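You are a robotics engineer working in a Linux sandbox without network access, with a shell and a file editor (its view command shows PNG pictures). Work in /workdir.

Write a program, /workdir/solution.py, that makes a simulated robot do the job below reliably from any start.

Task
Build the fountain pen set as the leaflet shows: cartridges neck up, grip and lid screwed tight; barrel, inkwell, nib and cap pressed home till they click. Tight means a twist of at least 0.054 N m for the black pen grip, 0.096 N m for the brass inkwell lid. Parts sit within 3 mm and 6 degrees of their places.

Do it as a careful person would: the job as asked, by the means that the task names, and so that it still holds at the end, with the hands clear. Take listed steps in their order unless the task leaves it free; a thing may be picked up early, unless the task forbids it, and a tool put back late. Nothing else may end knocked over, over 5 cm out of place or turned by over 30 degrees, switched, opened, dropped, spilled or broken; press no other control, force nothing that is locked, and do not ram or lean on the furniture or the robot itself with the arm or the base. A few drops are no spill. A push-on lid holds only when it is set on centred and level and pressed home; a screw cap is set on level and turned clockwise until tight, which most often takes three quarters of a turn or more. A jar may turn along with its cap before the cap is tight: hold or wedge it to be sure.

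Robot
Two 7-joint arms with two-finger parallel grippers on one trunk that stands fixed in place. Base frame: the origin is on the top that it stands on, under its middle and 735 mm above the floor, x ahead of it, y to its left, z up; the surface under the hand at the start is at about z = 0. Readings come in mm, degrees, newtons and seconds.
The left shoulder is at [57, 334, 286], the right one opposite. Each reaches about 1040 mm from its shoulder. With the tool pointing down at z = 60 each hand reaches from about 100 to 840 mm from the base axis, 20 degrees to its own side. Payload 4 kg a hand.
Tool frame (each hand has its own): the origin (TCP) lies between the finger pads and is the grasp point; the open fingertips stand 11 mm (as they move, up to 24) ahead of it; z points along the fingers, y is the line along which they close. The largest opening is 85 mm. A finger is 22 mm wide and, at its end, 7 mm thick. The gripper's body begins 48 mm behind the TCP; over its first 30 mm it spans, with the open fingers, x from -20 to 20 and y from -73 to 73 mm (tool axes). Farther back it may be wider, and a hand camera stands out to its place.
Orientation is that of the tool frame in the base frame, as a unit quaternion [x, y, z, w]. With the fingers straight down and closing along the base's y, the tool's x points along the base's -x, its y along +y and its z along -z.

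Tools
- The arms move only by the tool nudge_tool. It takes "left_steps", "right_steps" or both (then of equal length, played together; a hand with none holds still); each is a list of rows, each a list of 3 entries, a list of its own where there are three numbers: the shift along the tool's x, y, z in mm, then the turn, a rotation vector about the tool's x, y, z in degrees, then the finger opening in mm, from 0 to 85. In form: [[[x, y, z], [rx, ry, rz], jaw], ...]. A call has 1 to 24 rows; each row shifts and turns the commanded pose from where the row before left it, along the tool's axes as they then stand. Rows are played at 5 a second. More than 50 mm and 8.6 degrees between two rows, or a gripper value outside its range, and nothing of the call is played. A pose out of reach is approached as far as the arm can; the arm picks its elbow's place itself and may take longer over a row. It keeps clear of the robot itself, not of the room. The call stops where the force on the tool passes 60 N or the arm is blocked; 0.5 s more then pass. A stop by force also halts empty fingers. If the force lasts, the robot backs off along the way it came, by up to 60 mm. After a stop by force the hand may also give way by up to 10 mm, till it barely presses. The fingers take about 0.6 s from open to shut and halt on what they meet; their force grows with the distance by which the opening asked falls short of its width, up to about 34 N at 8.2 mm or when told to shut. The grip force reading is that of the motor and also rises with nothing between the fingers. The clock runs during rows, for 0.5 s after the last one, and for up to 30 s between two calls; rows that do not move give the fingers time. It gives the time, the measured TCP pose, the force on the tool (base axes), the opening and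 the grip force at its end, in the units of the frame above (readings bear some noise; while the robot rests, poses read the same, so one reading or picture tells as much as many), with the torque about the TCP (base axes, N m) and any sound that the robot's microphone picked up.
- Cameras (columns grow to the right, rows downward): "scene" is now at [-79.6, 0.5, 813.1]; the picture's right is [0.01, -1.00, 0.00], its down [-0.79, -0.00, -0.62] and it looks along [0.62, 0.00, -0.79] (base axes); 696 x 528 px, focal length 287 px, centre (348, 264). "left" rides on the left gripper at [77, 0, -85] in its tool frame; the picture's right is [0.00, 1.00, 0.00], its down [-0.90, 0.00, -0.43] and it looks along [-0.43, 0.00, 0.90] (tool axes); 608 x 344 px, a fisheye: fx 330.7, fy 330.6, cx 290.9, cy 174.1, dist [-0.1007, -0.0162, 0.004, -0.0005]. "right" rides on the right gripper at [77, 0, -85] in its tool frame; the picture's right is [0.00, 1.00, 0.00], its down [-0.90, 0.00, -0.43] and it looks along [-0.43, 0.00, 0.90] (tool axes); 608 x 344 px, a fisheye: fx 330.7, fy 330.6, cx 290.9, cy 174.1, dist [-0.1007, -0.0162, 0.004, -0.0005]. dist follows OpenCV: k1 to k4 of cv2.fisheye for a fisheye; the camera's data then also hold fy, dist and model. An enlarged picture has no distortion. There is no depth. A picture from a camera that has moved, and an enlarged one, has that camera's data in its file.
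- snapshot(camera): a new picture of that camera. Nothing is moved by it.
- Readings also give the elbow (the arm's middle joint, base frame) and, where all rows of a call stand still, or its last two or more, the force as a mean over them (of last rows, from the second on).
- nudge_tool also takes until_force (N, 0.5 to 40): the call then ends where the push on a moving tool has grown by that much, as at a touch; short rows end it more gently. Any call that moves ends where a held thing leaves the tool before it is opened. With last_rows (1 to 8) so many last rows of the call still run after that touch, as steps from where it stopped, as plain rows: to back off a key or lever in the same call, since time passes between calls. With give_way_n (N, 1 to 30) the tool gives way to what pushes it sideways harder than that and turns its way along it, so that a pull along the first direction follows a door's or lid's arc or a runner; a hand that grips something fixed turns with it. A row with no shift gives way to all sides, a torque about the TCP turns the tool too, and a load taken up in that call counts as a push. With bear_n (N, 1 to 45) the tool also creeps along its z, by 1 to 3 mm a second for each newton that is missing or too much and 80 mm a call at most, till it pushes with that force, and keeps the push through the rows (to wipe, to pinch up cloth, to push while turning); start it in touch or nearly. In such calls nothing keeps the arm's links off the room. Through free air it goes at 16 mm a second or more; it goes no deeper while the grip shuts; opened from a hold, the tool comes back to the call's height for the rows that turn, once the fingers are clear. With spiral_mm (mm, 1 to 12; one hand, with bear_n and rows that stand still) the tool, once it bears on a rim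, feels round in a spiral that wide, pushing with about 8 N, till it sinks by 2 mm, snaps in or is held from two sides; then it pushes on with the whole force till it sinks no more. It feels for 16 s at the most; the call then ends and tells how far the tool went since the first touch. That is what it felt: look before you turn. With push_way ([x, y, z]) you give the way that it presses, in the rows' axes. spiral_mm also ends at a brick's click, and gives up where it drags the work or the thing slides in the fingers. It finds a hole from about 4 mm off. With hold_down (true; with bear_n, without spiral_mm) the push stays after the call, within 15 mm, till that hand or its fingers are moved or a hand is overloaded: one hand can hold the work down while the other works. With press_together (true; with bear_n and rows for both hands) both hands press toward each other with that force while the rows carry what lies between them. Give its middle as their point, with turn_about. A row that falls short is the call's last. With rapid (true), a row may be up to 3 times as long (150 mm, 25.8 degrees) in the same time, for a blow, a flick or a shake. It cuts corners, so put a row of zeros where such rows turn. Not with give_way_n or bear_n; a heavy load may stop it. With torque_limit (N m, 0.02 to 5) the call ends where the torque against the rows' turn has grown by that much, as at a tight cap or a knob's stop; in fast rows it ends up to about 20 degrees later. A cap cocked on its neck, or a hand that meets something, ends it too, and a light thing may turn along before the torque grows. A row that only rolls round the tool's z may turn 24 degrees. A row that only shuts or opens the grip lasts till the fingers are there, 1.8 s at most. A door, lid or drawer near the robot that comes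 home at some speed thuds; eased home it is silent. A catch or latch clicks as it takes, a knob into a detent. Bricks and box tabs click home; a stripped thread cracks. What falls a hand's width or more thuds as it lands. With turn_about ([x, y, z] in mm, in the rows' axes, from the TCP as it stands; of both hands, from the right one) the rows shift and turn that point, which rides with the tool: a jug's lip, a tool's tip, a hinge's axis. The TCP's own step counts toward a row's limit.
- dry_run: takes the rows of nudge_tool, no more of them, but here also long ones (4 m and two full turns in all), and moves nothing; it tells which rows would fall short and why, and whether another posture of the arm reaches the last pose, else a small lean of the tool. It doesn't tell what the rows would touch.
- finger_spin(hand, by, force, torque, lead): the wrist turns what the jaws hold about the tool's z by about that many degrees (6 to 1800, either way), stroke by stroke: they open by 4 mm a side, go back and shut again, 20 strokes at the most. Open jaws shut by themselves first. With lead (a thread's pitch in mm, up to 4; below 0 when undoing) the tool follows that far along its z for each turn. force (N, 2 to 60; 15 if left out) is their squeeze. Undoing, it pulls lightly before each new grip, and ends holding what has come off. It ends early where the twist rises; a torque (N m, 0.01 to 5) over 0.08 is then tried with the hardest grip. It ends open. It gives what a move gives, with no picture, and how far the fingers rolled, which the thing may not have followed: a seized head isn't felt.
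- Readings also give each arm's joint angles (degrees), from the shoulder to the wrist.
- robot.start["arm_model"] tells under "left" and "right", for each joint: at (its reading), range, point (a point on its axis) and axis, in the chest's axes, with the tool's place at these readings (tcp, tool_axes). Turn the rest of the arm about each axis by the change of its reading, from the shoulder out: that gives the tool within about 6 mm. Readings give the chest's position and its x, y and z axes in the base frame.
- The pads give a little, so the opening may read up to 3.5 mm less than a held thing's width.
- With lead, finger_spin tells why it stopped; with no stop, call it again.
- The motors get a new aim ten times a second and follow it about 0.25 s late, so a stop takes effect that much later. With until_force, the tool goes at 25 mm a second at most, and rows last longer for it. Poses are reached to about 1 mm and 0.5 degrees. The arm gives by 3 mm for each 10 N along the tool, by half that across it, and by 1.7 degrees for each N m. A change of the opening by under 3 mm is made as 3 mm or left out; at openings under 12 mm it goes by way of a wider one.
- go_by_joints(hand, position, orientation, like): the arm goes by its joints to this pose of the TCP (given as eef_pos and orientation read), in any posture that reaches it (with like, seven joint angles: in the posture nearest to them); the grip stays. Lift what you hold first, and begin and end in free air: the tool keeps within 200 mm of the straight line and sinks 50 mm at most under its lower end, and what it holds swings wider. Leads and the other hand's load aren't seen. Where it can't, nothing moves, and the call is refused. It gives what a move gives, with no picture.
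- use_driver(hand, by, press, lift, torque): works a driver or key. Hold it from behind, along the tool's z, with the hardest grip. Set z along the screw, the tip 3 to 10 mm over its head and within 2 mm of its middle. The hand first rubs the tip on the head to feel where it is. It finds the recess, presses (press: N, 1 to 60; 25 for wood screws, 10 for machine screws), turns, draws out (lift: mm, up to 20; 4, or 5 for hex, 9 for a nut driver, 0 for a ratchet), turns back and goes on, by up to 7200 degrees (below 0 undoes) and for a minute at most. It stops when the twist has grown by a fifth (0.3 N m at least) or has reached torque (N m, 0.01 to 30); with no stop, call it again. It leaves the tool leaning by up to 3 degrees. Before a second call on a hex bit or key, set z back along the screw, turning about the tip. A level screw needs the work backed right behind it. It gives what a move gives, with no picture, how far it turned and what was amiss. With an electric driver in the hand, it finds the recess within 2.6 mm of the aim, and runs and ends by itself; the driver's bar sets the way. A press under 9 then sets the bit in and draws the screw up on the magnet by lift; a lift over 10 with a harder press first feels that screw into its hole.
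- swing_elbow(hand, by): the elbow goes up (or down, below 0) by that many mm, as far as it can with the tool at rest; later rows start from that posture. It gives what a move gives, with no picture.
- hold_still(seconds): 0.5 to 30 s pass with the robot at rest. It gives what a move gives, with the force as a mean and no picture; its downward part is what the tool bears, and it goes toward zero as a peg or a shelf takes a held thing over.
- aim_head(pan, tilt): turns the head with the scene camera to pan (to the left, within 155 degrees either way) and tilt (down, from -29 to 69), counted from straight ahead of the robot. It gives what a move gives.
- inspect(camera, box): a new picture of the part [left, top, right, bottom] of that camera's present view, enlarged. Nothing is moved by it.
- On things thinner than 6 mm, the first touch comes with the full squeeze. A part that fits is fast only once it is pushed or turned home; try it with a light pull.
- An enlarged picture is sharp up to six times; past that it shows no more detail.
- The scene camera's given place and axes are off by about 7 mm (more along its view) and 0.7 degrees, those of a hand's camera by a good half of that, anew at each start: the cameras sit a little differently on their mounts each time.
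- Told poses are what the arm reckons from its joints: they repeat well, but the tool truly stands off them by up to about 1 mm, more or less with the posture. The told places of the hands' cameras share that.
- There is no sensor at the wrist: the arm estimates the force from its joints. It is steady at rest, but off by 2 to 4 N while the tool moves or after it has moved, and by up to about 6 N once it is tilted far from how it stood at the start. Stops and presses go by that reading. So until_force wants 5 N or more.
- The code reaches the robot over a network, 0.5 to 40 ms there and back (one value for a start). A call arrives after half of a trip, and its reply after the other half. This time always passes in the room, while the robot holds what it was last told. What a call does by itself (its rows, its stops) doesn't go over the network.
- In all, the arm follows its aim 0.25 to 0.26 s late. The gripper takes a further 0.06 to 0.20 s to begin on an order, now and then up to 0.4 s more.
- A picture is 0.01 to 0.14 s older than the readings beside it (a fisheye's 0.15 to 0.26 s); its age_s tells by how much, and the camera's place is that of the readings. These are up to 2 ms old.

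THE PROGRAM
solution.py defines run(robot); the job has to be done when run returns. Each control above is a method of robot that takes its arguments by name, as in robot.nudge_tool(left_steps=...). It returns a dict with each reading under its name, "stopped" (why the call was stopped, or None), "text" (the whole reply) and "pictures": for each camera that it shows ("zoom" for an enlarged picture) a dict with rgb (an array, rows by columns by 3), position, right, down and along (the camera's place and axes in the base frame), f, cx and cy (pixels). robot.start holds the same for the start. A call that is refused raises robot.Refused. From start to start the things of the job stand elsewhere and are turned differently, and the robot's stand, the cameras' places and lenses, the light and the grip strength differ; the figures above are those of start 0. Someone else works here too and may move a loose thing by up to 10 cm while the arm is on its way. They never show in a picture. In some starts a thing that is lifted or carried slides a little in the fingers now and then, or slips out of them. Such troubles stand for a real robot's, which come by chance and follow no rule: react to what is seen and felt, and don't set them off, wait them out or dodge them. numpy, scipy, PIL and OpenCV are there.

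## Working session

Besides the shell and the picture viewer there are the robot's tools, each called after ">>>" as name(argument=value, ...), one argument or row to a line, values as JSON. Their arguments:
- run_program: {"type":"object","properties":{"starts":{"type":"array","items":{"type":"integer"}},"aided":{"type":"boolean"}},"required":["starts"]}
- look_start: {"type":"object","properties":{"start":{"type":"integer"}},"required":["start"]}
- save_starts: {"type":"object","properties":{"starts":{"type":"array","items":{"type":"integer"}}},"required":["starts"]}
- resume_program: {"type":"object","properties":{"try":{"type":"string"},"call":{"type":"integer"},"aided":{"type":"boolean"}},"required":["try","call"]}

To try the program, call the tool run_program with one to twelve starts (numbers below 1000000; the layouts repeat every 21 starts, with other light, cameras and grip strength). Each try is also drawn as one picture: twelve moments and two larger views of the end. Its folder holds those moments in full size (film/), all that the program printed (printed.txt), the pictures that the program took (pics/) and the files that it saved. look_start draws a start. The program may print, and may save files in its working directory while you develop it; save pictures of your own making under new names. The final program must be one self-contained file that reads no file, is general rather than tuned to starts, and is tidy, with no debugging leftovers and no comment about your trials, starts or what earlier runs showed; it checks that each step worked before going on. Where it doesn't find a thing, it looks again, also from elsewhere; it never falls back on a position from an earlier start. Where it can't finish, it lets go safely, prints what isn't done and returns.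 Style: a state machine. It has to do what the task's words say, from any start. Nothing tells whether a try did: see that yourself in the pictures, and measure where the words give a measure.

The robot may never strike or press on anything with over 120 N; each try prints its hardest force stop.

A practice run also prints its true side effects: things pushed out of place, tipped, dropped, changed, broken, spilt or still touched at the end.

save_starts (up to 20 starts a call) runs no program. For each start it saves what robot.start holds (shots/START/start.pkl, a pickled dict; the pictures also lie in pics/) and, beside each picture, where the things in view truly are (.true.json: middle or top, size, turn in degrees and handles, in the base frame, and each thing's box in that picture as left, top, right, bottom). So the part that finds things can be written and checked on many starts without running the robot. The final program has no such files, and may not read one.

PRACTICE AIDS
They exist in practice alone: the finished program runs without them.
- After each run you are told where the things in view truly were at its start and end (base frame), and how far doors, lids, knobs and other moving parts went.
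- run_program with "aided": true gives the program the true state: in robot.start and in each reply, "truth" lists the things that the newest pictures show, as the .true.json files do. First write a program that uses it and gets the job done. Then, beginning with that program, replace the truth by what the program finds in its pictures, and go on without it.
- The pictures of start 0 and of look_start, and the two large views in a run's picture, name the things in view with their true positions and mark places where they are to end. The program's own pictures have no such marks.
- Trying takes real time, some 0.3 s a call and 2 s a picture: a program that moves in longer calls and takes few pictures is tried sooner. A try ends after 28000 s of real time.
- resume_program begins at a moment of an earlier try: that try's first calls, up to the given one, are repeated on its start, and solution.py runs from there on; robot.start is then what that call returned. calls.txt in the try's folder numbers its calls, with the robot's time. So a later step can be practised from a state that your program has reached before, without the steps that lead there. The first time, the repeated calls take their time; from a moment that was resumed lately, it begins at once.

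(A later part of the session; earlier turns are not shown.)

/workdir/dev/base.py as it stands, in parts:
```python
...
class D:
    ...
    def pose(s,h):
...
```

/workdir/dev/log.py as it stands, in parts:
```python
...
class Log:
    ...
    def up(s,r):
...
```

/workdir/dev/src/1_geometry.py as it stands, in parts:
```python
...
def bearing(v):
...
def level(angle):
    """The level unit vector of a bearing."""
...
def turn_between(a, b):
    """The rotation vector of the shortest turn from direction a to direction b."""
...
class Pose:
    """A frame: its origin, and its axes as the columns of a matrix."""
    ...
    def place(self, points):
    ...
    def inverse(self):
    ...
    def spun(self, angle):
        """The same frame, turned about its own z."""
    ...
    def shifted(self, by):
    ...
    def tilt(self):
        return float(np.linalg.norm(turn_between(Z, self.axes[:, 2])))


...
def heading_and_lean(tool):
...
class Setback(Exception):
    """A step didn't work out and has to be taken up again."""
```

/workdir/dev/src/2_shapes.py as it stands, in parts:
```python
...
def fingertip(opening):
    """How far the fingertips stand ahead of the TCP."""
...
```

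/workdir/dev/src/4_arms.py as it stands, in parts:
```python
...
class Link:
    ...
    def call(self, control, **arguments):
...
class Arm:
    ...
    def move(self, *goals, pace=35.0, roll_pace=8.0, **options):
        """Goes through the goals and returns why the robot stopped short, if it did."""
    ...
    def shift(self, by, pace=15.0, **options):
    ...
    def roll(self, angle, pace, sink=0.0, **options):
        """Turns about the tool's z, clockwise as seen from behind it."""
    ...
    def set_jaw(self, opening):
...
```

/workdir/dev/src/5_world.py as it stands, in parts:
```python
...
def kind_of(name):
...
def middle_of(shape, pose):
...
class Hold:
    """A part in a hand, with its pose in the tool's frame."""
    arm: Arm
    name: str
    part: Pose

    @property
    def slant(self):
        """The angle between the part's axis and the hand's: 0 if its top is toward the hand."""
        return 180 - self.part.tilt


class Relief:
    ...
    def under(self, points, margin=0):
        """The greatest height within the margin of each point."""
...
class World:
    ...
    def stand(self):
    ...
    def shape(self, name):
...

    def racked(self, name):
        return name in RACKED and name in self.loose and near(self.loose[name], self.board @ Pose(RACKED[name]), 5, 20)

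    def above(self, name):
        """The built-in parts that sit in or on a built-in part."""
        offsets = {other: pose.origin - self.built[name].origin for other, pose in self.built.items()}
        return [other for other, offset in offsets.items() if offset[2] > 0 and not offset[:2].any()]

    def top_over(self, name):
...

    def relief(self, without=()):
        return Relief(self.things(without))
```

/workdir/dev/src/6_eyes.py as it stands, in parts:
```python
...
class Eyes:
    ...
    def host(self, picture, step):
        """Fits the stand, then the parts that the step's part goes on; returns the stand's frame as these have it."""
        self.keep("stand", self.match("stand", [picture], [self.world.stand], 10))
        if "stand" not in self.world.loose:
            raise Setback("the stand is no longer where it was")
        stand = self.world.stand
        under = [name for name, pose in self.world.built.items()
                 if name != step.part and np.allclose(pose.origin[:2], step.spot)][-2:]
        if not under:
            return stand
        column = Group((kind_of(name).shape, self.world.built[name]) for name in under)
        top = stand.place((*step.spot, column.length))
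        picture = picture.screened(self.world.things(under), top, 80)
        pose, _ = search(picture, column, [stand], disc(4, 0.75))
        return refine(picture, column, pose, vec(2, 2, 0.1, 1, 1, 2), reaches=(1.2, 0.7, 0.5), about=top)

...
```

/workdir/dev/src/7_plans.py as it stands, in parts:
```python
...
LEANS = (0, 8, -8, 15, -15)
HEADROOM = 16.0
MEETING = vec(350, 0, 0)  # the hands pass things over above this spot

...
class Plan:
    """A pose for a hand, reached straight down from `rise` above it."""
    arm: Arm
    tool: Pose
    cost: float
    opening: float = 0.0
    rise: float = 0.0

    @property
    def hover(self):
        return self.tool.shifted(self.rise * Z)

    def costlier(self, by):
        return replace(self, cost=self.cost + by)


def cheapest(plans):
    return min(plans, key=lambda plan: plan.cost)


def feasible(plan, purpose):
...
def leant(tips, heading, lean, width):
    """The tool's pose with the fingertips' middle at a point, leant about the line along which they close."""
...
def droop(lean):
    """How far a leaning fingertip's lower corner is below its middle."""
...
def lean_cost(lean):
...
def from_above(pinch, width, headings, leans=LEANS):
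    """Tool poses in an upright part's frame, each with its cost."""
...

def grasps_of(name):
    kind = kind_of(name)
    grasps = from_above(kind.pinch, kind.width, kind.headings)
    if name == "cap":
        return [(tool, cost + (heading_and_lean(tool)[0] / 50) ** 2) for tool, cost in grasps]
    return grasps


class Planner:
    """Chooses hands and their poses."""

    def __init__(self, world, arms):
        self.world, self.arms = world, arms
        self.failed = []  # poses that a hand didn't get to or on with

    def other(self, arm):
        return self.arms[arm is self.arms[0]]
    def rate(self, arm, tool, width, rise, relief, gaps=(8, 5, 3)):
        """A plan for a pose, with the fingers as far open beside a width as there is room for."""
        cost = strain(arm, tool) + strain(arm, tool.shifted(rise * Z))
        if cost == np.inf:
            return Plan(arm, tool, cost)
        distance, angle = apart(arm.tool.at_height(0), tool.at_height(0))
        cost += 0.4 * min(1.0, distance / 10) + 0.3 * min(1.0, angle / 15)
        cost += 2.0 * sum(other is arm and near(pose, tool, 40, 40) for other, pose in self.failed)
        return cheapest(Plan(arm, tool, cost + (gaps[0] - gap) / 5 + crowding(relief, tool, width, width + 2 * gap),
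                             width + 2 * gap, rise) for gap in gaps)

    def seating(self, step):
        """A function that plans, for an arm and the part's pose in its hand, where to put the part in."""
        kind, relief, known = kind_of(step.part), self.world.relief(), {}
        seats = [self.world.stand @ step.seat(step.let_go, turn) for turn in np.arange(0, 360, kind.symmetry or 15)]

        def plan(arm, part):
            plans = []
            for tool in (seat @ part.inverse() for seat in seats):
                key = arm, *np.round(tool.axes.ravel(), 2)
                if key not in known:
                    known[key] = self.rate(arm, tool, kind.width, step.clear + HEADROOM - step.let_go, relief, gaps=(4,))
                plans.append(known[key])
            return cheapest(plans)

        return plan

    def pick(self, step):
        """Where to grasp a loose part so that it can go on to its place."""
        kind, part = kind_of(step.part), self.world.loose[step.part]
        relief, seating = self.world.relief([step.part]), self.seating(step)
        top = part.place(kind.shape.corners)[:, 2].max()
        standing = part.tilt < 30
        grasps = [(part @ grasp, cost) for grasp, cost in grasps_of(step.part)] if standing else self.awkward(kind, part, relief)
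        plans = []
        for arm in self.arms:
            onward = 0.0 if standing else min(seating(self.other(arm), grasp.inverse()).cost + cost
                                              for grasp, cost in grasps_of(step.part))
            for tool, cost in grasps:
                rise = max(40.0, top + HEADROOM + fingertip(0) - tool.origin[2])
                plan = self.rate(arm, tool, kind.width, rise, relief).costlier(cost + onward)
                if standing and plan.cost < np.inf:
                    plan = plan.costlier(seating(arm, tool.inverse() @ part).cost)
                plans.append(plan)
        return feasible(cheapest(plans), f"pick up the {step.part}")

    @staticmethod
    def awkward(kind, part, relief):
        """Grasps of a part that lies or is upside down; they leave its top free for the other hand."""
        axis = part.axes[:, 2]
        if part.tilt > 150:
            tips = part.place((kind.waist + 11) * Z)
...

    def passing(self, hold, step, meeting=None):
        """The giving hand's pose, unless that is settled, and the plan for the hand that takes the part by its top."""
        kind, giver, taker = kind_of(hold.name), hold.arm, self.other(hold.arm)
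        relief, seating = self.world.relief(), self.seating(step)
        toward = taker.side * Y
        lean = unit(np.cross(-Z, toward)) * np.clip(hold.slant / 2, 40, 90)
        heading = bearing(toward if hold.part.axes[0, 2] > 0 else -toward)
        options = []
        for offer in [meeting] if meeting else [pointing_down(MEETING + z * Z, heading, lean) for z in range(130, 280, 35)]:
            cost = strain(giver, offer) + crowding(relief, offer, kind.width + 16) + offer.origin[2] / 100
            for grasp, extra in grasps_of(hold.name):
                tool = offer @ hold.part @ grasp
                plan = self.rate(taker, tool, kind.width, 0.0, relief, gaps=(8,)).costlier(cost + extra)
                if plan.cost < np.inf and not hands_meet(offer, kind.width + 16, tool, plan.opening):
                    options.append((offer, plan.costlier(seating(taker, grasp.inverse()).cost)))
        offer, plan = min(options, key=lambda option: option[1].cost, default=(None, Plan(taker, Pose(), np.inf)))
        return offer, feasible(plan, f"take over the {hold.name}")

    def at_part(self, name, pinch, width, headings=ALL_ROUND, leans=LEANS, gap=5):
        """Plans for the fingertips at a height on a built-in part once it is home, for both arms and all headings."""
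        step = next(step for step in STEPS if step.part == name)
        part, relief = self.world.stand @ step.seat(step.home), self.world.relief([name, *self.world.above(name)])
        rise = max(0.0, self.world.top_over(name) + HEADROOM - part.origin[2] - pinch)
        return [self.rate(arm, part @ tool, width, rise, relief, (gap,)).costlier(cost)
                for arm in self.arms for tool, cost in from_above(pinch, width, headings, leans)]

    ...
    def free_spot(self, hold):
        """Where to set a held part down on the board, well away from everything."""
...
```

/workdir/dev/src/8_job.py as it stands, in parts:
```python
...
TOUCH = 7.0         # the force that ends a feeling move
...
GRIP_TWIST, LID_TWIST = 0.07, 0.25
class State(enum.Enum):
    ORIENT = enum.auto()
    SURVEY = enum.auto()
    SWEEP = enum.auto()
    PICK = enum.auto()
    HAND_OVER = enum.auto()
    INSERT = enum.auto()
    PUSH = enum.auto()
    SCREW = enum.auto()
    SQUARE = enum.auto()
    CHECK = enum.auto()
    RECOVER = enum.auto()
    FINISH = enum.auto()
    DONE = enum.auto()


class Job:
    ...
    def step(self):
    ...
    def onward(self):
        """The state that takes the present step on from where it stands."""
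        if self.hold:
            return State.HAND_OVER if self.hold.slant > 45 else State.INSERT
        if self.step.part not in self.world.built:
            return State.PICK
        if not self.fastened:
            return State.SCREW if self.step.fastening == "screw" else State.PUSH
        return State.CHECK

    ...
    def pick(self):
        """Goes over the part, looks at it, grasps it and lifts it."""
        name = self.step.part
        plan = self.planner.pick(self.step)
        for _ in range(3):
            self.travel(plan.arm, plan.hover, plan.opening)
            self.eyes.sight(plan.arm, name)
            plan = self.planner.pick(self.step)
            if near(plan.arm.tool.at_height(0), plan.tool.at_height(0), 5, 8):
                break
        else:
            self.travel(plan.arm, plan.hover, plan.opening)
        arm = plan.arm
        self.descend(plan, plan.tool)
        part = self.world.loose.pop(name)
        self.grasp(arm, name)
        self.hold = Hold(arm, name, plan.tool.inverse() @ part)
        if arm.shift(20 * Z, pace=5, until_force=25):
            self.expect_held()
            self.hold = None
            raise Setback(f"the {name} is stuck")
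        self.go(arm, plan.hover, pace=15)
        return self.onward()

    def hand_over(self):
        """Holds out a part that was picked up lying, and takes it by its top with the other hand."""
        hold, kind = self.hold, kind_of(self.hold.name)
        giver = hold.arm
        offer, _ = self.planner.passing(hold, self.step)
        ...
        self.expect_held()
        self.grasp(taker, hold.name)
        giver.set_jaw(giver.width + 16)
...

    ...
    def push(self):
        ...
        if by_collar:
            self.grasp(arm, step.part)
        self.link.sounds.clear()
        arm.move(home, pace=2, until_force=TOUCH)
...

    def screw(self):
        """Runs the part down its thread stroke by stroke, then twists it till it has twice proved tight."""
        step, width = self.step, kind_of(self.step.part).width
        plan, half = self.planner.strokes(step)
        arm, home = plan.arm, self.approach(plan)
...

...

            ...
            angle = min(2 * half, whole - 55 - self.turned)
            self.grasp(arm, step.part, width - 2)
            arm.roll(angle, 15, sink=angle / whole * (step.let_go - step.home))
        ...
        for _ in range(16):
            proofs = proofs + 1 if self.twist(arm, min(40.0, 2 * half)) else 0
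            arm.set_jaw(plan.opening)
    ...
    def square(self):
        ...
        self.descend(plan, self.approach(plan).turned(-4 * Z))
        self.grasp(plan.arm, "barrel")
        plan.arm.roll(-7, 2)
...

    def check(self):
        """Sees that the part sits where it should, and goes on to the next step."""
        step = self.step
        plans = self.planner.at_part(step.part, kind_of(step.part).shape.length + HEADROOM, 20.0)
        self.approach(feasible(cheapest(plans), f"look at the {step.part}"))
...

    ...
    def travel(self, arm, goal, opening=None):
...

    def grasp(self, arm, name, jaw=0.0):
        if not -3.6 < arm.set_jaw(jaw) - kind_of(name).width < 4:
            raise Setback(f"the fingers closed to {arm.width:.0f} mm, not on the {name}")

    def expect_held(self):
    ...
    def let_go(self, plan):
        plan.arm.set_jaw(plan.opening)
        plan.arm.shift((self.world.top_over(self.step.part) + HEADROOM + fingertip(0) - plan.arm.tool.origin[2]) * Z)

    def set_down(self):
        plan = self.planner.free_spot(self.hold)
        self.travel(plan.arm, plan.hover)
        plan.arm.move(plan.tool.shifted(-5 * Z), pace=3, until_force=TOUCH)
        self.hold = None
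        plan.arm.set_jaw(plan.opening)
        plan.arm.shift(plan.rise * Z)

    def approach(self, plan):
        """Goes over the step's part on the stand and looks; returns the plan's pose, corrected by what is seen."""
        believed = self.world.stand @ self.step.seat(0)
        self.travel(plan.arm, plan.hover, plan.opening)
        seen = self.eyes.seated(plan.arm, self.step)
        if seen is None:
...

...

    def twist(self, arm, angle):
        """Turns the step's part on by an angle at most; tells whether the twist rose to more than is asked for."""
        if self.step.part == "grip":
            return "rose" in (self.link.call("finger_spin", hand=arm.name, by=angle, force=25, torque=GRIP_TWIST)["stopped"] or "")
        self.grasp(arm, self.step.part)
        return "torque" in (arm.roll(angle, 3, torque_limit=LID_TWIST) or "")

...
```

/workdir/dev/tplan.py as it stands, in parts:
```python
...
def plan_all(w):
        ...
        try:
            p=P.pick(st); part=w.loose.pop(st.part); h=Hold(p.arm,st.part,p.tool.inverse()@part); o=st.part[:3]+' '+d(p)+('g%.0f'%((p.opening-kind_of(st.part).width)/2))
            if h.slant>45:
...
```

```bash
cd /workdir/dev; python3 - <<'E'
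def sub(f,a,b):
    s=open(f).read(); assert s.count(a)==1,(f,a,s.count(a)); open(f,'w').write(s.replace(a,b))
sub('src/1_geometry.py','float(np.linalg.norm(turn_between(Z, self.axes[:, 2])))','float(np.degrees(np.arccos(np.clip(self.axes[2, 2], -1, 1))))')
s=open('src/5_world.py').read()
a=s.index('    def above('); b=s.index('    def racked(') if s.index('    def racked(')>a else s.index('    def relief(')
s=s[:a]+'''    def column(self, spot):
        """The parts that are built in at a spot of the stand, from the bottom up."""
        return [name for name, pose in self.built.items() if np.allclose(pose.origin[:2], spot)]

    def top_at(self, spot):
        return self.stand.origin[2] + max(self.built[name].origin[2] + kind_of(name).shape.length for name in self.column(spot))

'''+s[b:]
s=s.replace('''    part: Pose

    @property
    def slant''','''    part: Pose
    aside: bool = False  # it is only held to be set down where there is more room

    @property
    def slant''')
open('src/5_world.py','w').write(s)
sub('src/6_eyes.py','''[name for name, pose in self.world.built.items()
                 if name != step.part and np.allclose(pose.origin[:2], step.spot)][-2:]''','''[name for name in self.world.column(step.spot) if name != step.part][-2:]''')
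f='src/7_plans.py'
sub(f,'''    opening: float = 0.0
    rise: float = 0.0
''','''    width: float = 0.0    # of what comes between the fingers
    opening: float = 0.0
    rise: float = 0.0
    aside: bool = False
''')
sub(f,'''    return min(plans, key=lambda plan: plan.cost)''','''    return min(plans, key=lambda plan: plan.cost, default=Plan(None, Pose(), np.inf))''')
sub(f,'''                             width + 2 * gap, rise) for gap in gaps)''','''                             width, min(85.0, width + 2 * gap), rise) for gap in gaps)''')
sub(f,'kind_of(step.part), self.world.relief(), {}','kind_of(step.part), self.world.relief(self.world.column(step.spot)), {}')
sub(f,'''self.world.relief([name, *self.world.above(name)])
        rise = max(0.0, self.world.top_over(name) +''','''self.world.relief(self.world.column(step.spot))
        rise = max(0.0, self.world.top_at(step.spot) +''')
s=open(f).read()
a=s.index('    def pick(self'); b=s.index('    def passing(')
s=s[:a]+'''    def pick(self, step):
        """Where to grasp a loose part so that it can go on to its place, or else to somewhere with more room."""
        kind, part = kind_of(step.part), self.world.loose[step.part]
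        relief, seating = self.world.relief([step.part]), self.seating(step)
        top = part.place(kind.shape.corners)[:, 2].max()

        def rated(arm, grasps):
            return [self.rate(arm, tool, width, max(40.0, top + HEADROOM + fingertip(0) - tool.origin[2]), relief).costlier(cost)
                    for tool, width, cost in grasps]

        plans = []
        for arm in self.arms:
            if part.tilt < 30:
                plans += [plan.costlier(seating(arm, plan.tool.inverse() @ part).cost)
                          for plan in rated(arm, grasps_by_top(step.part, part)) if plan.cost < np.inf]
            else:
                onward = min(seating(self.other(arm), tool.inverse()).cost + cost for tool, _, cost in grasps_by_top(step.part))
                plans += [plan.costlier(onward) for plan in rated(arm, grasps_by_foot(kind, part, relief))]
        if cheapest(plans).cost > DETOUR and not self.world.racked(step.part):
            plans += [replace(plan.costlier(DETOUR), aside=True) for arm in self.arms
                      for plan in rated(arm, grasps_anyhow(kind, part, relief))]
        return feasible(cheapest(plans), f"pick up the {step.part}")

'''+s[b:]
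a=s.index('def grasps_of('); b=s.index('class Planner')
s=s[:a]+'''def grasps_by_top(name, part=Pose()):
    """Grasps from which a part can be put in, each as the tool's pose, the width held and a cost."""
    kind = kind_of(name)
    return [(part @ tool, kind.width, cost + (name == "cap") * (heading_and_lean(tool)[0] / 60) ** 2)
            for tool, cost in from_above(kind.pinch, kind.width, kind.headings)]


def grasps_at(spot, headings, width, floor):
    """Grasps that reach as far below a spot as the floor allows."""
    grasps = []
    for heading, lean in itertools.product(headings, LEANS):
        depth = min(8.0, spot[2] - floor - 1.2 - droop(lean))
        tool = leant(spot, heading, lean, width)
        if depth > 0.5:
            grasps.append((tool.shifted(depth * tool.axes[:, 2]), width, lean_cost(lean)))
    return grasps


def floor_under(kind, part, relief):
    return max(relief.under(middle_of(kind.shape, part)), part.place(kind.shape.corners)[:, 2].min())


def grasps_by_foot(kind, part, relief, waist=None):
    """Grasps of a part that lies or is upside down; they leave its top free for the other hand."""
    waist = kind.waist if waist is None else waist
    if part.tilt > 150:
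        return grasps_at(part.place((waist + 3) * Z), [part.spun(turn).yaw for turn in kind.headings], kind.width, -np.inf)
    along = bearing(part.axes[:, 2])
    return grasps_at(part.place(waist * Z), (along, along + 180), kind.width, floor_under(kind, part, relief))


def grasps_anyhow(kind, part, relief):
    """Grasps that will do to shift a part: anywhere along it, or by its two ends."""
    length, middle = kind.shape.length, middle_of(kind.shape, part)
    if part.tilt < 30:
        return [(part @ tool, kind.width, cost) for tool, cost in from_above(kind.pinch, kind.width, kind.headings)]
    grasps = [(tool, width, cost + abs(waist - length / 2) / 20) for waist in np.linspace(-4, length + 4, 9)
              for tool, width, cost in grasps_by_foot(kind, part, relief, waist)]
    across = bearing(part.axes[:, 2]) + 90
    for offset in (-7, 0, 7) if part.tilt < 150 and kind.shape is not NIB else ():
        grasps += [(tool, width, cost + 1 + abs(offset) / 7) for tool, width, cost in grasps_at(
            middle + offset * level(across), (across, across + 180), length, floor_under(kind, part, relief))]
    return grasps


'''+s[b:]
s=s.replace('''            for grasp, extra in grasps_of(hold.name):
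                tool = offer @ hold.part @ grasp
''','''            for tool, _, extra in grasps_by_top(hold.name, offer @ hold.part):
''').replace('seating(taker, grasp.inverse()).cost','seating(taker, tool.inverse() @ offer @ hold.part).cost')
s=s.replace('default=(None, Plan(taker, Pose(), np.inf))','default=(None, cheapest([]))')
s=s.replace('MEETING =','DETOUR = 6.0  # the cost of first shifting a part to where there is more room\nMEETING =')
open(f,'w').write(s)
f='src/8_job.py'
sub(f,'self.world.top_over(self.step.part)','self.world.top_at(self.step.spot)')
sub(f,'''        self.grasp(arm, name)
        self.hold = Hold(arm, name, plan.tool.inverse() @ part)''','''        self.grasp(plan)
        self.hold = Hold(arm, name, plan.tool.inverse() @ part, plan.aside)''')
sub(f,'self.grasp(taker, hold.name)','self.grasp(plan)')
sub(f,'''            self.grasp(arm, step.part)
        self.link''','''            self.grasp(plan)
        self.link''')
sub(f,'self.grasp(arm, step.part, width - 2)','self.grasp(plan, plan.width - 2)')
sub(f,'''        step, width = self.step, kind_of(self.step.part).width
''','''        step = self.step
''')
sub(f,'self.grasp(plan.arm, "barrel")','self.grasp(plan)')
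sub(f,'''    def grasp(self, arm, name, jaw=0.0):
        if not -3.6 < arm.set_jaw(jaw) - kind_of(name).width < 4:
            raise Setback(f"the fingers closed to {arm.width:.0f} mm, not on the {name}")''','''    def grasp(self, plan, jaw=0.0):
        if not -3.6 < plan.arm.set_jaw(jaw) - plan.width < 4:
            raise Setback(f"the fingers closed to {plan.arm.width:.0f} mm instead of {plan.width:.0f}")''')
sub(f,'self.twist(arm, min','self.twist(plan, min')
sub(f,'''    def twist(self, arm, angle):''','''    def twist(self, plan, angle):''')
sub(f,'''            return "rose" in (self.link.call("finger_spin", hand=arm.name, by=angle, force=25, torque=GRIP_TWIST)["stopped"] or "")
        self.grasp(arm, self.step.part)
        return "torque" in (arm.roll(angle, 3, torque_limit=LID_TWIST) or "")''','''            stopped = self.link.call("finger_spin", hand=plan.arm.name, by=angle, force=25, torque=GRIP_TWIST)["stopped"]
        else:
            self.grasp(plan)
            stopped = plan.arm.roll(angle, 3, torque_limit=LID_TWIST)
        return "torque" in (stopped or "")''')
sub(f,'''        if self.hold:
            return State.HAND''','''        if self.hold and self.hold.aside:
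            return State.SET_DOWN
        if self.hold:
            return State.HAND''')
sub(f,'''    HAND_OVER = enum''','''    SET_DOWN = enum.auto()
    HAND_OVER = enum''')
s=open(f).read()
a=s.index('    def set_down('); b=s.index('    def approach(')
s=s[:a]+s[b:]
s=s.replace('''    def hand_over(self):''','''    def set_down(self):
        """Sets the held part down where the board is free."""
        hold, plan = self.hold, self.planner.free_spot(self.hold)
        self.travel(hold.arm, plan.hover)
        hold.arm.move(plan.tool.shifted(8 * Z), pace=10)
        hold.arm.move(plan.tool.shifted(-1.5 * Z), pace=2, until_force=TOUCH)
        self.expect_held()
        self.hold, self.world.loose[hold.name] = None, plan.tool @ hold.part
        hold.arm.set_jaw(plan.opening)
        hold.arm.shift(plan.rise * Z)
        return State.SURVEY

    def hand_over(self):''')
open(f,'w').write(s)
E
sed -i "s/+('g%.0f'%((p.opening-kind_of(st.part).width)\/2))/+('g%.0f'%((p.opening-p.width)\/2))\n            if p.aside: q=P.free_spot(h); w.loose[st.part]=q.tool@h.part; p=P.pick(st); part=w.loose.pop(st.part); h=Hold(p.arm,st.part,p.tool.inverse()@part); o+=' ASIDE '+d(p)+'!'*p.aside/" tplan.py
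timeout 570 python3 tplan.py
```

```text
0 bar R-53/0(1.1)g8>R-73/0(0.7) | car L70/0(1.1)g8>L35/0(0.5) | gri R11/0(1.2)g8>z130 L-2/47(3.0)>L35/0(0.5) s75R2/0(2.1) | nib L26/0(0.9)g8>L35/0(0.5) | cap R58/8(3.3)g8>z130 L-125/49(5.1)>L-10/0(0.7) | ink R5/8(2.3)g8>R14/8(1.1) | lid R-1/0(1.1)g8>R-0/0(0.7) s15R15/0(7.1) | car L72/0(1.3)g8>L-2/0(0.7) | car L73/0(1.3)g8>L-12/0(0.7) 4s
1 bar L45/0(1.1)g8>L7/0(0.7) | car L72/0(1.1)g8>L52/0(0.5) | gri L-5/0(1.3)g8>z130 R2/47(3.1)>R-69/0(0.6) s75R6/0(2.2) | nib R-56/0(1.2)g8>R-54/0(0.7) | cap R71/0(1.6)g8>z130 L-121/45(4.9)>L22/0(0.7) | ink R84/8(2.7)g8>R29/8(1.1) | lid R-3/0(1.2)g8>R2/0(0.7) s15R32/0(7.1) | car L73/0(1.3)g8>L-7/0(0.7) | car L74/0(1.4)g8>L-47/0(0.7) 4s
2 bar R-53/0(1.2)g8>R-18/0(0.7) | car L75/0(1.6)g8>L23/0(0.9) | gri R-14/0(1.5)g8>z130 L-2/47(3.3)>L23/0(0.8) s75R-3/0(2.1) | nib L33/0(1.0)g8>L23/0(0.6) | cap R-0/8(3.4)g8>z130 L-118/41(5.3)>L-22/0(0.8) | ink R24/8(4.2)g8>R10/8(3.0) | lid R-4/0(1.3)g8>R-4/0(0.7) s30R11/0(4.9) | car L76/0(1.4)g8>L4/0(0.8) | car L73/8(2.1)g8>L-43/8(0.8) 4s
3 bar R-55/0(1.2)g8>R-2/0(0.7) | car R-52/0(1.2)g8>R-2/0(0.7) | gri R5/0(1.6)g8>z130 L-2/47(3.4)>L25/0(0.9) s75R-2/0(2.1) | nib L78/0(2.1)g8>L-80/0(1.2) | cap L41/0(1.4)g8>z130 R-14/45(3.2)>R28/0(0.7) | ink L-4/8(2.3)g8>L-34/8(1.1) | lid R-59/0(1.2)g8>R1/0(0.7) s15R31/0(7.1) | car R-46/0(1.3)g8>R-5/0(0.7) | car R-32/8(3.1)g8>R69/8(1.9) 4s
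4 bar L34/0(1.1)g8>L-30/0(0.7) | car R-52/0(1.1)g8>R-61/0(0.6) | gri R133/8(4.4)g8>z130 L1/43(2.7)>L45/0(0.6) s75R-1/0(2.1) | nib R-61/0(1.2)g8>R29/0(0.7) | cap R63/0(8.0)g8 ASIDE R0/0(1.3)>z130 L-113/40(5.6)>L96/8(1.3) | ink L26/8(2.9)g8>L-101/8(1.8) | lid R-17/0(1.1)g8>R-67/0(0.7) s30R-67/0(5.5) | car L70/0(1.1)g8>L50/0(0.6) | car L72/0(1.3)g8>L-7/0(0.7) 5s
5 bar R-40/0(1.1)g8>R-21/0(0.7) | car L69/0(1.1)g8>L41/0(0.5) | gri R2/0(8.2)g8 ASIDE R0/0(1.2)>z130 L-2/47(2.6)>L41/0(0.5) s75L-4/0(2.2) | nib R-48/0(1.1)g8>R-21/0(0.7) | cap R-28/0(1.8)g8>z165 L-121/45(5.0)>L41/0(0.5) | ink R72/8(2.6)g8>R59/8(1.2) | lid R-3/0(1.2)g8>R-72/0(0.7) s15L-5/0(7.1) | car R-7/8(1.7)g8>R-55/8(0.6) | car R3/8(2.1)g8>R-55/8(1.0) 5s
6 bar L34/0(1.1)g8>L-27/0(0.7) | car L68/0(1.1)g8>L48/0(0.6) | gri R77/0(1.5)g8>z130 L-2/47(3.1)>L48/0(0.6) s75R2/0(2.2) | nib R-61/0(1.7)g8>R92/0(1.2) | cap L-31/0(1.4)g8>z130 R-14/45(2.8)>R2/0(0.7) | ink L-22/8(2.4)g8>L-44/8(1.1) | lid R-26/0(1.2)g8>R3/0(0.7) s30R3/0(4.9) | car L70/0(1.3)g8>L-6/0(0.7) | car L72/0(1.2)g8>L51/0(0.6) 4s
7 bar L40/0(0.9)g8>L50/0(0.5) | car L71/0(1.1)g8>L50/0(0.5) | gri R-29/0(9.0)g8 ASIDE R0/0(1.2)>z130 L-2/47(2.5)>L50/0(0.5) s75L5/0(2.2) | nib L25/0(0.9)g8>L50/0(0.5) | cap R31/8(2.3)g8>z130 L-118/41(5.2)>L5/0(0.7) | ink R68/8(2.9)g8>R19/8(1.1) | lid L64/0(2.9)g8>L-4/0(1.1) s30R21/0(4.9) | car L72/0(1.3)g8>L-6/0(0.7) | car L74/0(1.3)g8>L-1/0(0.7) 5s
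8 bar L38/0(0.9)g8>L35/0(0.4) | car L66/0(1.0)g8>L35/0(0.4) | gri R-22/0(1.0)g8>z130 L-2/47(2.5)>L35/0(0.4) s75R-5/0(2.2) | nib L26/0(0.9)g8>L35/0(0.4) | cap R-14/0(6.5)g3>z130 L-121/45(4.9)>L-10/0(0.7) | ink R80/8(2.7)g8>R21/8(1.1) | lid R6/0(1.1)g8>R-7/0(0.7) s30R23/0(5.0) | car L68/0(1.3)g8>L-4/0(0.7) | car L69/0(1.3)g8>L-14/0(0.7) 5s
9 bar L36/0(0.8)g8>L43/0(0.4) | car R-38/0(0.9)g8>R-61/0(0.5) | gri R39/0(9.9)g8 ASIDE L-5/0(1.2)>z130 R2/47(2.6)>R-61/0(0.5) s75R-1/0(2.1) | nib L23/0(0.8)g8>L43/0(0.4) | cap L-21/0(2.9)g8>z130 R31/45(4.2)>R-106/0(1.6) | ink R-9/8(2.3)g8>R24/8(1.1) | lid L-8/0(2.8)g8>L-10/0(0.7) s30R26/0(5.0) | car R-30/0(1.2)g8>R4/0(0.7) | car L69/0(1.3)g8>L-8/0(0.7) 5s
10 bar L45/0(1.1)g8>L29/0(0.7) | car L72/0(1.0)g8>L14/0(0.4) | gri L-118/0(9.1)g8 ASIDE R-22/0(1.1)>z130 L-2/47(2.5)>L14/0(0.4) s75L-1/0(2.1) | nib L33/0(1.6)g8>L-91/0(1.2) | cap L62/0(4.0)g5>z130 R-67/40(4.9)>R59/8(1.1) | ink L64/8(3.0)g8>L-1/8(1.1) | lid L1/8(4.2)g8>L126/8(2.8) s30L-1/0(4.9) | car L69/8(1.8)g8>L15/8(0.6) | car L70/8(2.7)g8>L7/8(1.0) 5s
11 bar R-40/0(1.1)g8>R-19/0(0.7) | car L69/0(1.0)g8>L30/0(0.4) | gri R24/0(1.1)g8>z130 L-2/47(2.9)>L30/0(0.4) s75L0/0(2.1) | nib L35/0(1.1)g8>L-45/0(0.7) | cap L-49/8(2.9)g8>z130 R-47/41(4.3)>R101/0(1.4) | ink R12/8(2.4)g8>R-42/8(1.1) | lid R-29/0(1.2)g8>R-60/0(0.5) s15R-45/0(7.1) | car L70/0(1.7)g8>L42/0(0.4) | car R3/8(1.8)g8>R47/8(0.7) 4s
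12 bar R-50/0(1.1)g8>R-17/0(0.7) | car L72/0(1.3)g8>L28/0(0.7) | gri L19/8(1.9)g8>z130 R6/51(2.8)>R-62/0(0.7) s75R-2/0(2.1) | nib L32/0(0.9)g8>L28/0(0.5) | cap R-43/0(7.5)g8 ASIDE R0/0(1.5)>z130 L-121/45(4.9)>L-17/0(0.7) | ink R-7/8(2.8)g8>R11/8(1.6) | lid R-29/15(4.8)g8>R65/15(1.0) s30R12/0(4.9) | car L74/0(1.3)g8>L7/0(0.7) | car L75/0(1.7)g8>L72/0(1.1) 4s
13 bar L43/0(1.1)g8>L-25/0(0.7) | car L72/0(1.2)g8>L65/0(0.6) | gri R-26/0(1.0)g8>z130 L-2/47(2.7)>L65/0(0.6) s75R2/0(2.2) | nib L30/0(1.1)g8>L35/0(0.7) | cap R34/8(3.0)g8>z130 L-118/41(5.2)>L-10/0(0.7) | ink R-9/8(2.3)g8>R2/8(1.1) | lid R-5/0(1.2)g8>R2/0(0.7) s30R2/0(4.9) | car L73/0(1.3)g8>L-5/0(0.7) | car L74/0(1.3)g8>L73/0(0.7) 4s
14 bar L43/0(1.1)g8>L-13/0(0.7) | car L68/0(1.0)g8>L17/0(0.5) | gri R-79/0(1.4)g8>z130 L-2/47(2.6)>L17/0(0.5) s75L2/0(2.1) | nib L77/0(2.1)g8>L-88/0(1.1) | cap R25/0(2.5)g8>z200 L-135/43(11.3)>L144/15(3.7) | ink L47/8(2.3)g8>L-34/8(1.1) | lid R-59/8(3.4)g8>R-91/8(1.4) s15L-38/0(7.2) | car L70/0(1.1)g8>L12/0(0.5) | car L-4/8(2.3)g8>L-8/8(1.1) 4s
15 bar L36/0(1.1)g8>L-0/0(0.7) | car R-38/0(0.9)g8>R-59/0(0.5) | gri L-28/0(1.2)g8>z130 R2/47(3.0)>R-59/0(0.5) s75L-0/0(2.1) | nib L23/0(1.1)g8>L-0/0(0.7) | cap L3/0(3.2)g8>z130 R-59/45(4.9)>R121/0(2.2) | ink R13/8(2.3)g8>R-12/8(1.1) | lid R-8/0(0.9)g8>R-58/0(0.5) s15R-13/0(7.1) | car R-30/0(1.2)g8>R1/0(0.7) | car L69/0(1.0)g8>L54/0(0.5) 5s
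16 bar L34/0(1.1)g8>L4/0(0.7) | car L69/0(1.0)g8>L49/0(0.5) | gri R-37/8(1.7)g8>z130 L-6/51(2.6)>L49/0(0.5) s75L4/0(2.2) | nib L64/0(1.7)g8>L-71/0(0.9) | **no hand gets into place to take over the cap** | ink L33/8(2.2)g8>L-19/8(1.1) | lid R-14/0(1.1)g8>R-3/0(0.7) s15L-22/0(7.1) | car R-46/0(1.4)g8>R2/0(0.7) | car L72/0(1.3)g8>L-35/0(0.8) 4s
17 bar L45/0(1.0)g8>L50/0(0.6) | car L72/0(1.2)g8>L50/0(0.6) | gri R-51/0(1.3)g8>z130 L-2/47(3.1)>L50/0(0.6) s75R-3/0(2.1) | nib L33/0(1.3)g8>L-70/0(0.9) | cap L-54/0(1.7)g8>z130 R-29/45(3.0)>R72/0(0.9) | ink R62/8(3.1)g8>R-81/8(1.4) | lid R10/0(1.1)g8>R-56/0(0.6) s15L17/0(7.1) | car L69/8(2.0)g8>L25/8(0.7) | car L70/8(2.9)g8>L5/8(1.2) 4s
18 bar L34/0(1.0)g8>L46/0(0.6) | car R-52/0(1.1)g8>R-59/0(0.6) | gri L9/8(8.3)g8 ASIDE L0/0(1.3)>z130 R5/51(2.7)>R-59/0(0.6) s75L1/0(2.1) | nib L18/0(1.3)g8>L-74/0(0.9) | cap L17/0(1.5)g8>z130 R-29/45(3.4)>R61/0(0.8) | ink L-76/8(2.6)g8>L12/8(1.1) | lid R-27/0(1.1)g8>R-52/0(0.6) s30L13/0(4.9) | car L70/0(1.2)g8>L53/0(0.6) | car L72/0(1.5)g8>L-29/0(0.9) 5s
19 bar R-55/0(1.2)g8>R-61/0(0.7) | car L68/0(1.1)g8>L33/0(0.5) | **no hand gets into place to pick up the grip** | nib L20/0(1.0)g8>L48/0(0.6) | cap R-16/8(2.1)g8>z130 L-125/49(5.1)>L3/0(0.7) | ink R10/8(2.3)g8>R24/8(1.1) | lid R-15/0(1.1)g8>R-4/0(0.7) s15R26/0(7.1) | car L70/0(1.3)g8>L-7/0(0.7) | car L72/0(1.5)g8>L-76/0(0.9) 3s
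```

```bash
cd /workdir && wc dev/src/*.py dev/*.py && cat dev/build.sh
```

```text
   129    404   3515 dev/src/1_geometry.py
   195   1201  10108 dev/src/2_shapes.py
   199   1158  10099 dev/src/3_vision.py
   118    513   4876 dev/src/4_arms.py
   138    700   5748 dev/src/5_world.py
   270   1759  15270 dev/src/6_eyes.py
   293   1794  14492 dev/src/7_plans.py
   414   1871  18786 dev/src/8_job.py
    93    336   5354 dev/base.py
     9     40    499 dev/cal1.py
    37     90   1922 dev/cal2.py
     9     24    623 dev/cal3.py
    18     48   1164 dev/cal4.py
    26     79   1615 dev/cal5.py
    19     74   1518 dev/calw.py
    18     55   1131 dev/dims.py
    25     47   1619 dev/e1.py
    15     54   1159 dev/e10.py
    25     75   1789 dev/e11.py
    18     68   1745 dev/e12.py
    18     42    912 dev/e13.py
    11     41    849 dev/e14.py
    13     55    908 dev/e15.py
    16     61    918 dev/e16.py
    11     39    816 dev/e17.py
    15     56   1149 dev/e18.py
    14     48    863 dev/e19.py
    33     72   1316 dev/e2.py
    42    183   3486 dev/e20.py
    14     27    755 dev/e3.py
    12     20    569 dev/e4.py
    12     37   1152 dev/e5.py
    29     95   1951 dev/e6.py
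    18     46   1159 dev/e7.py
    10     24    505 dev/e8.py
     5     23    376 dev/e9.py
    39    116   2479 dev/fit0.py
    20     60   1002 dev/lay.py
    57    213   4509 dev/lib.py
    19     66   1205 dev/log.py
     8     32    388 dev/mont.py
    11     42    693 dev/pk.py
    12     42    961 dev/sil.py
    34    112   1959 dev/tplan.py
    20     83   1352 dev/tsurvey.py
     4      6    397 dev/wire2.py
  2565  12031 135661 total
#!/bin/bash
cat /workdir/dev/src/[0-9]_*.py "$@" > /workdir/solution.py
```

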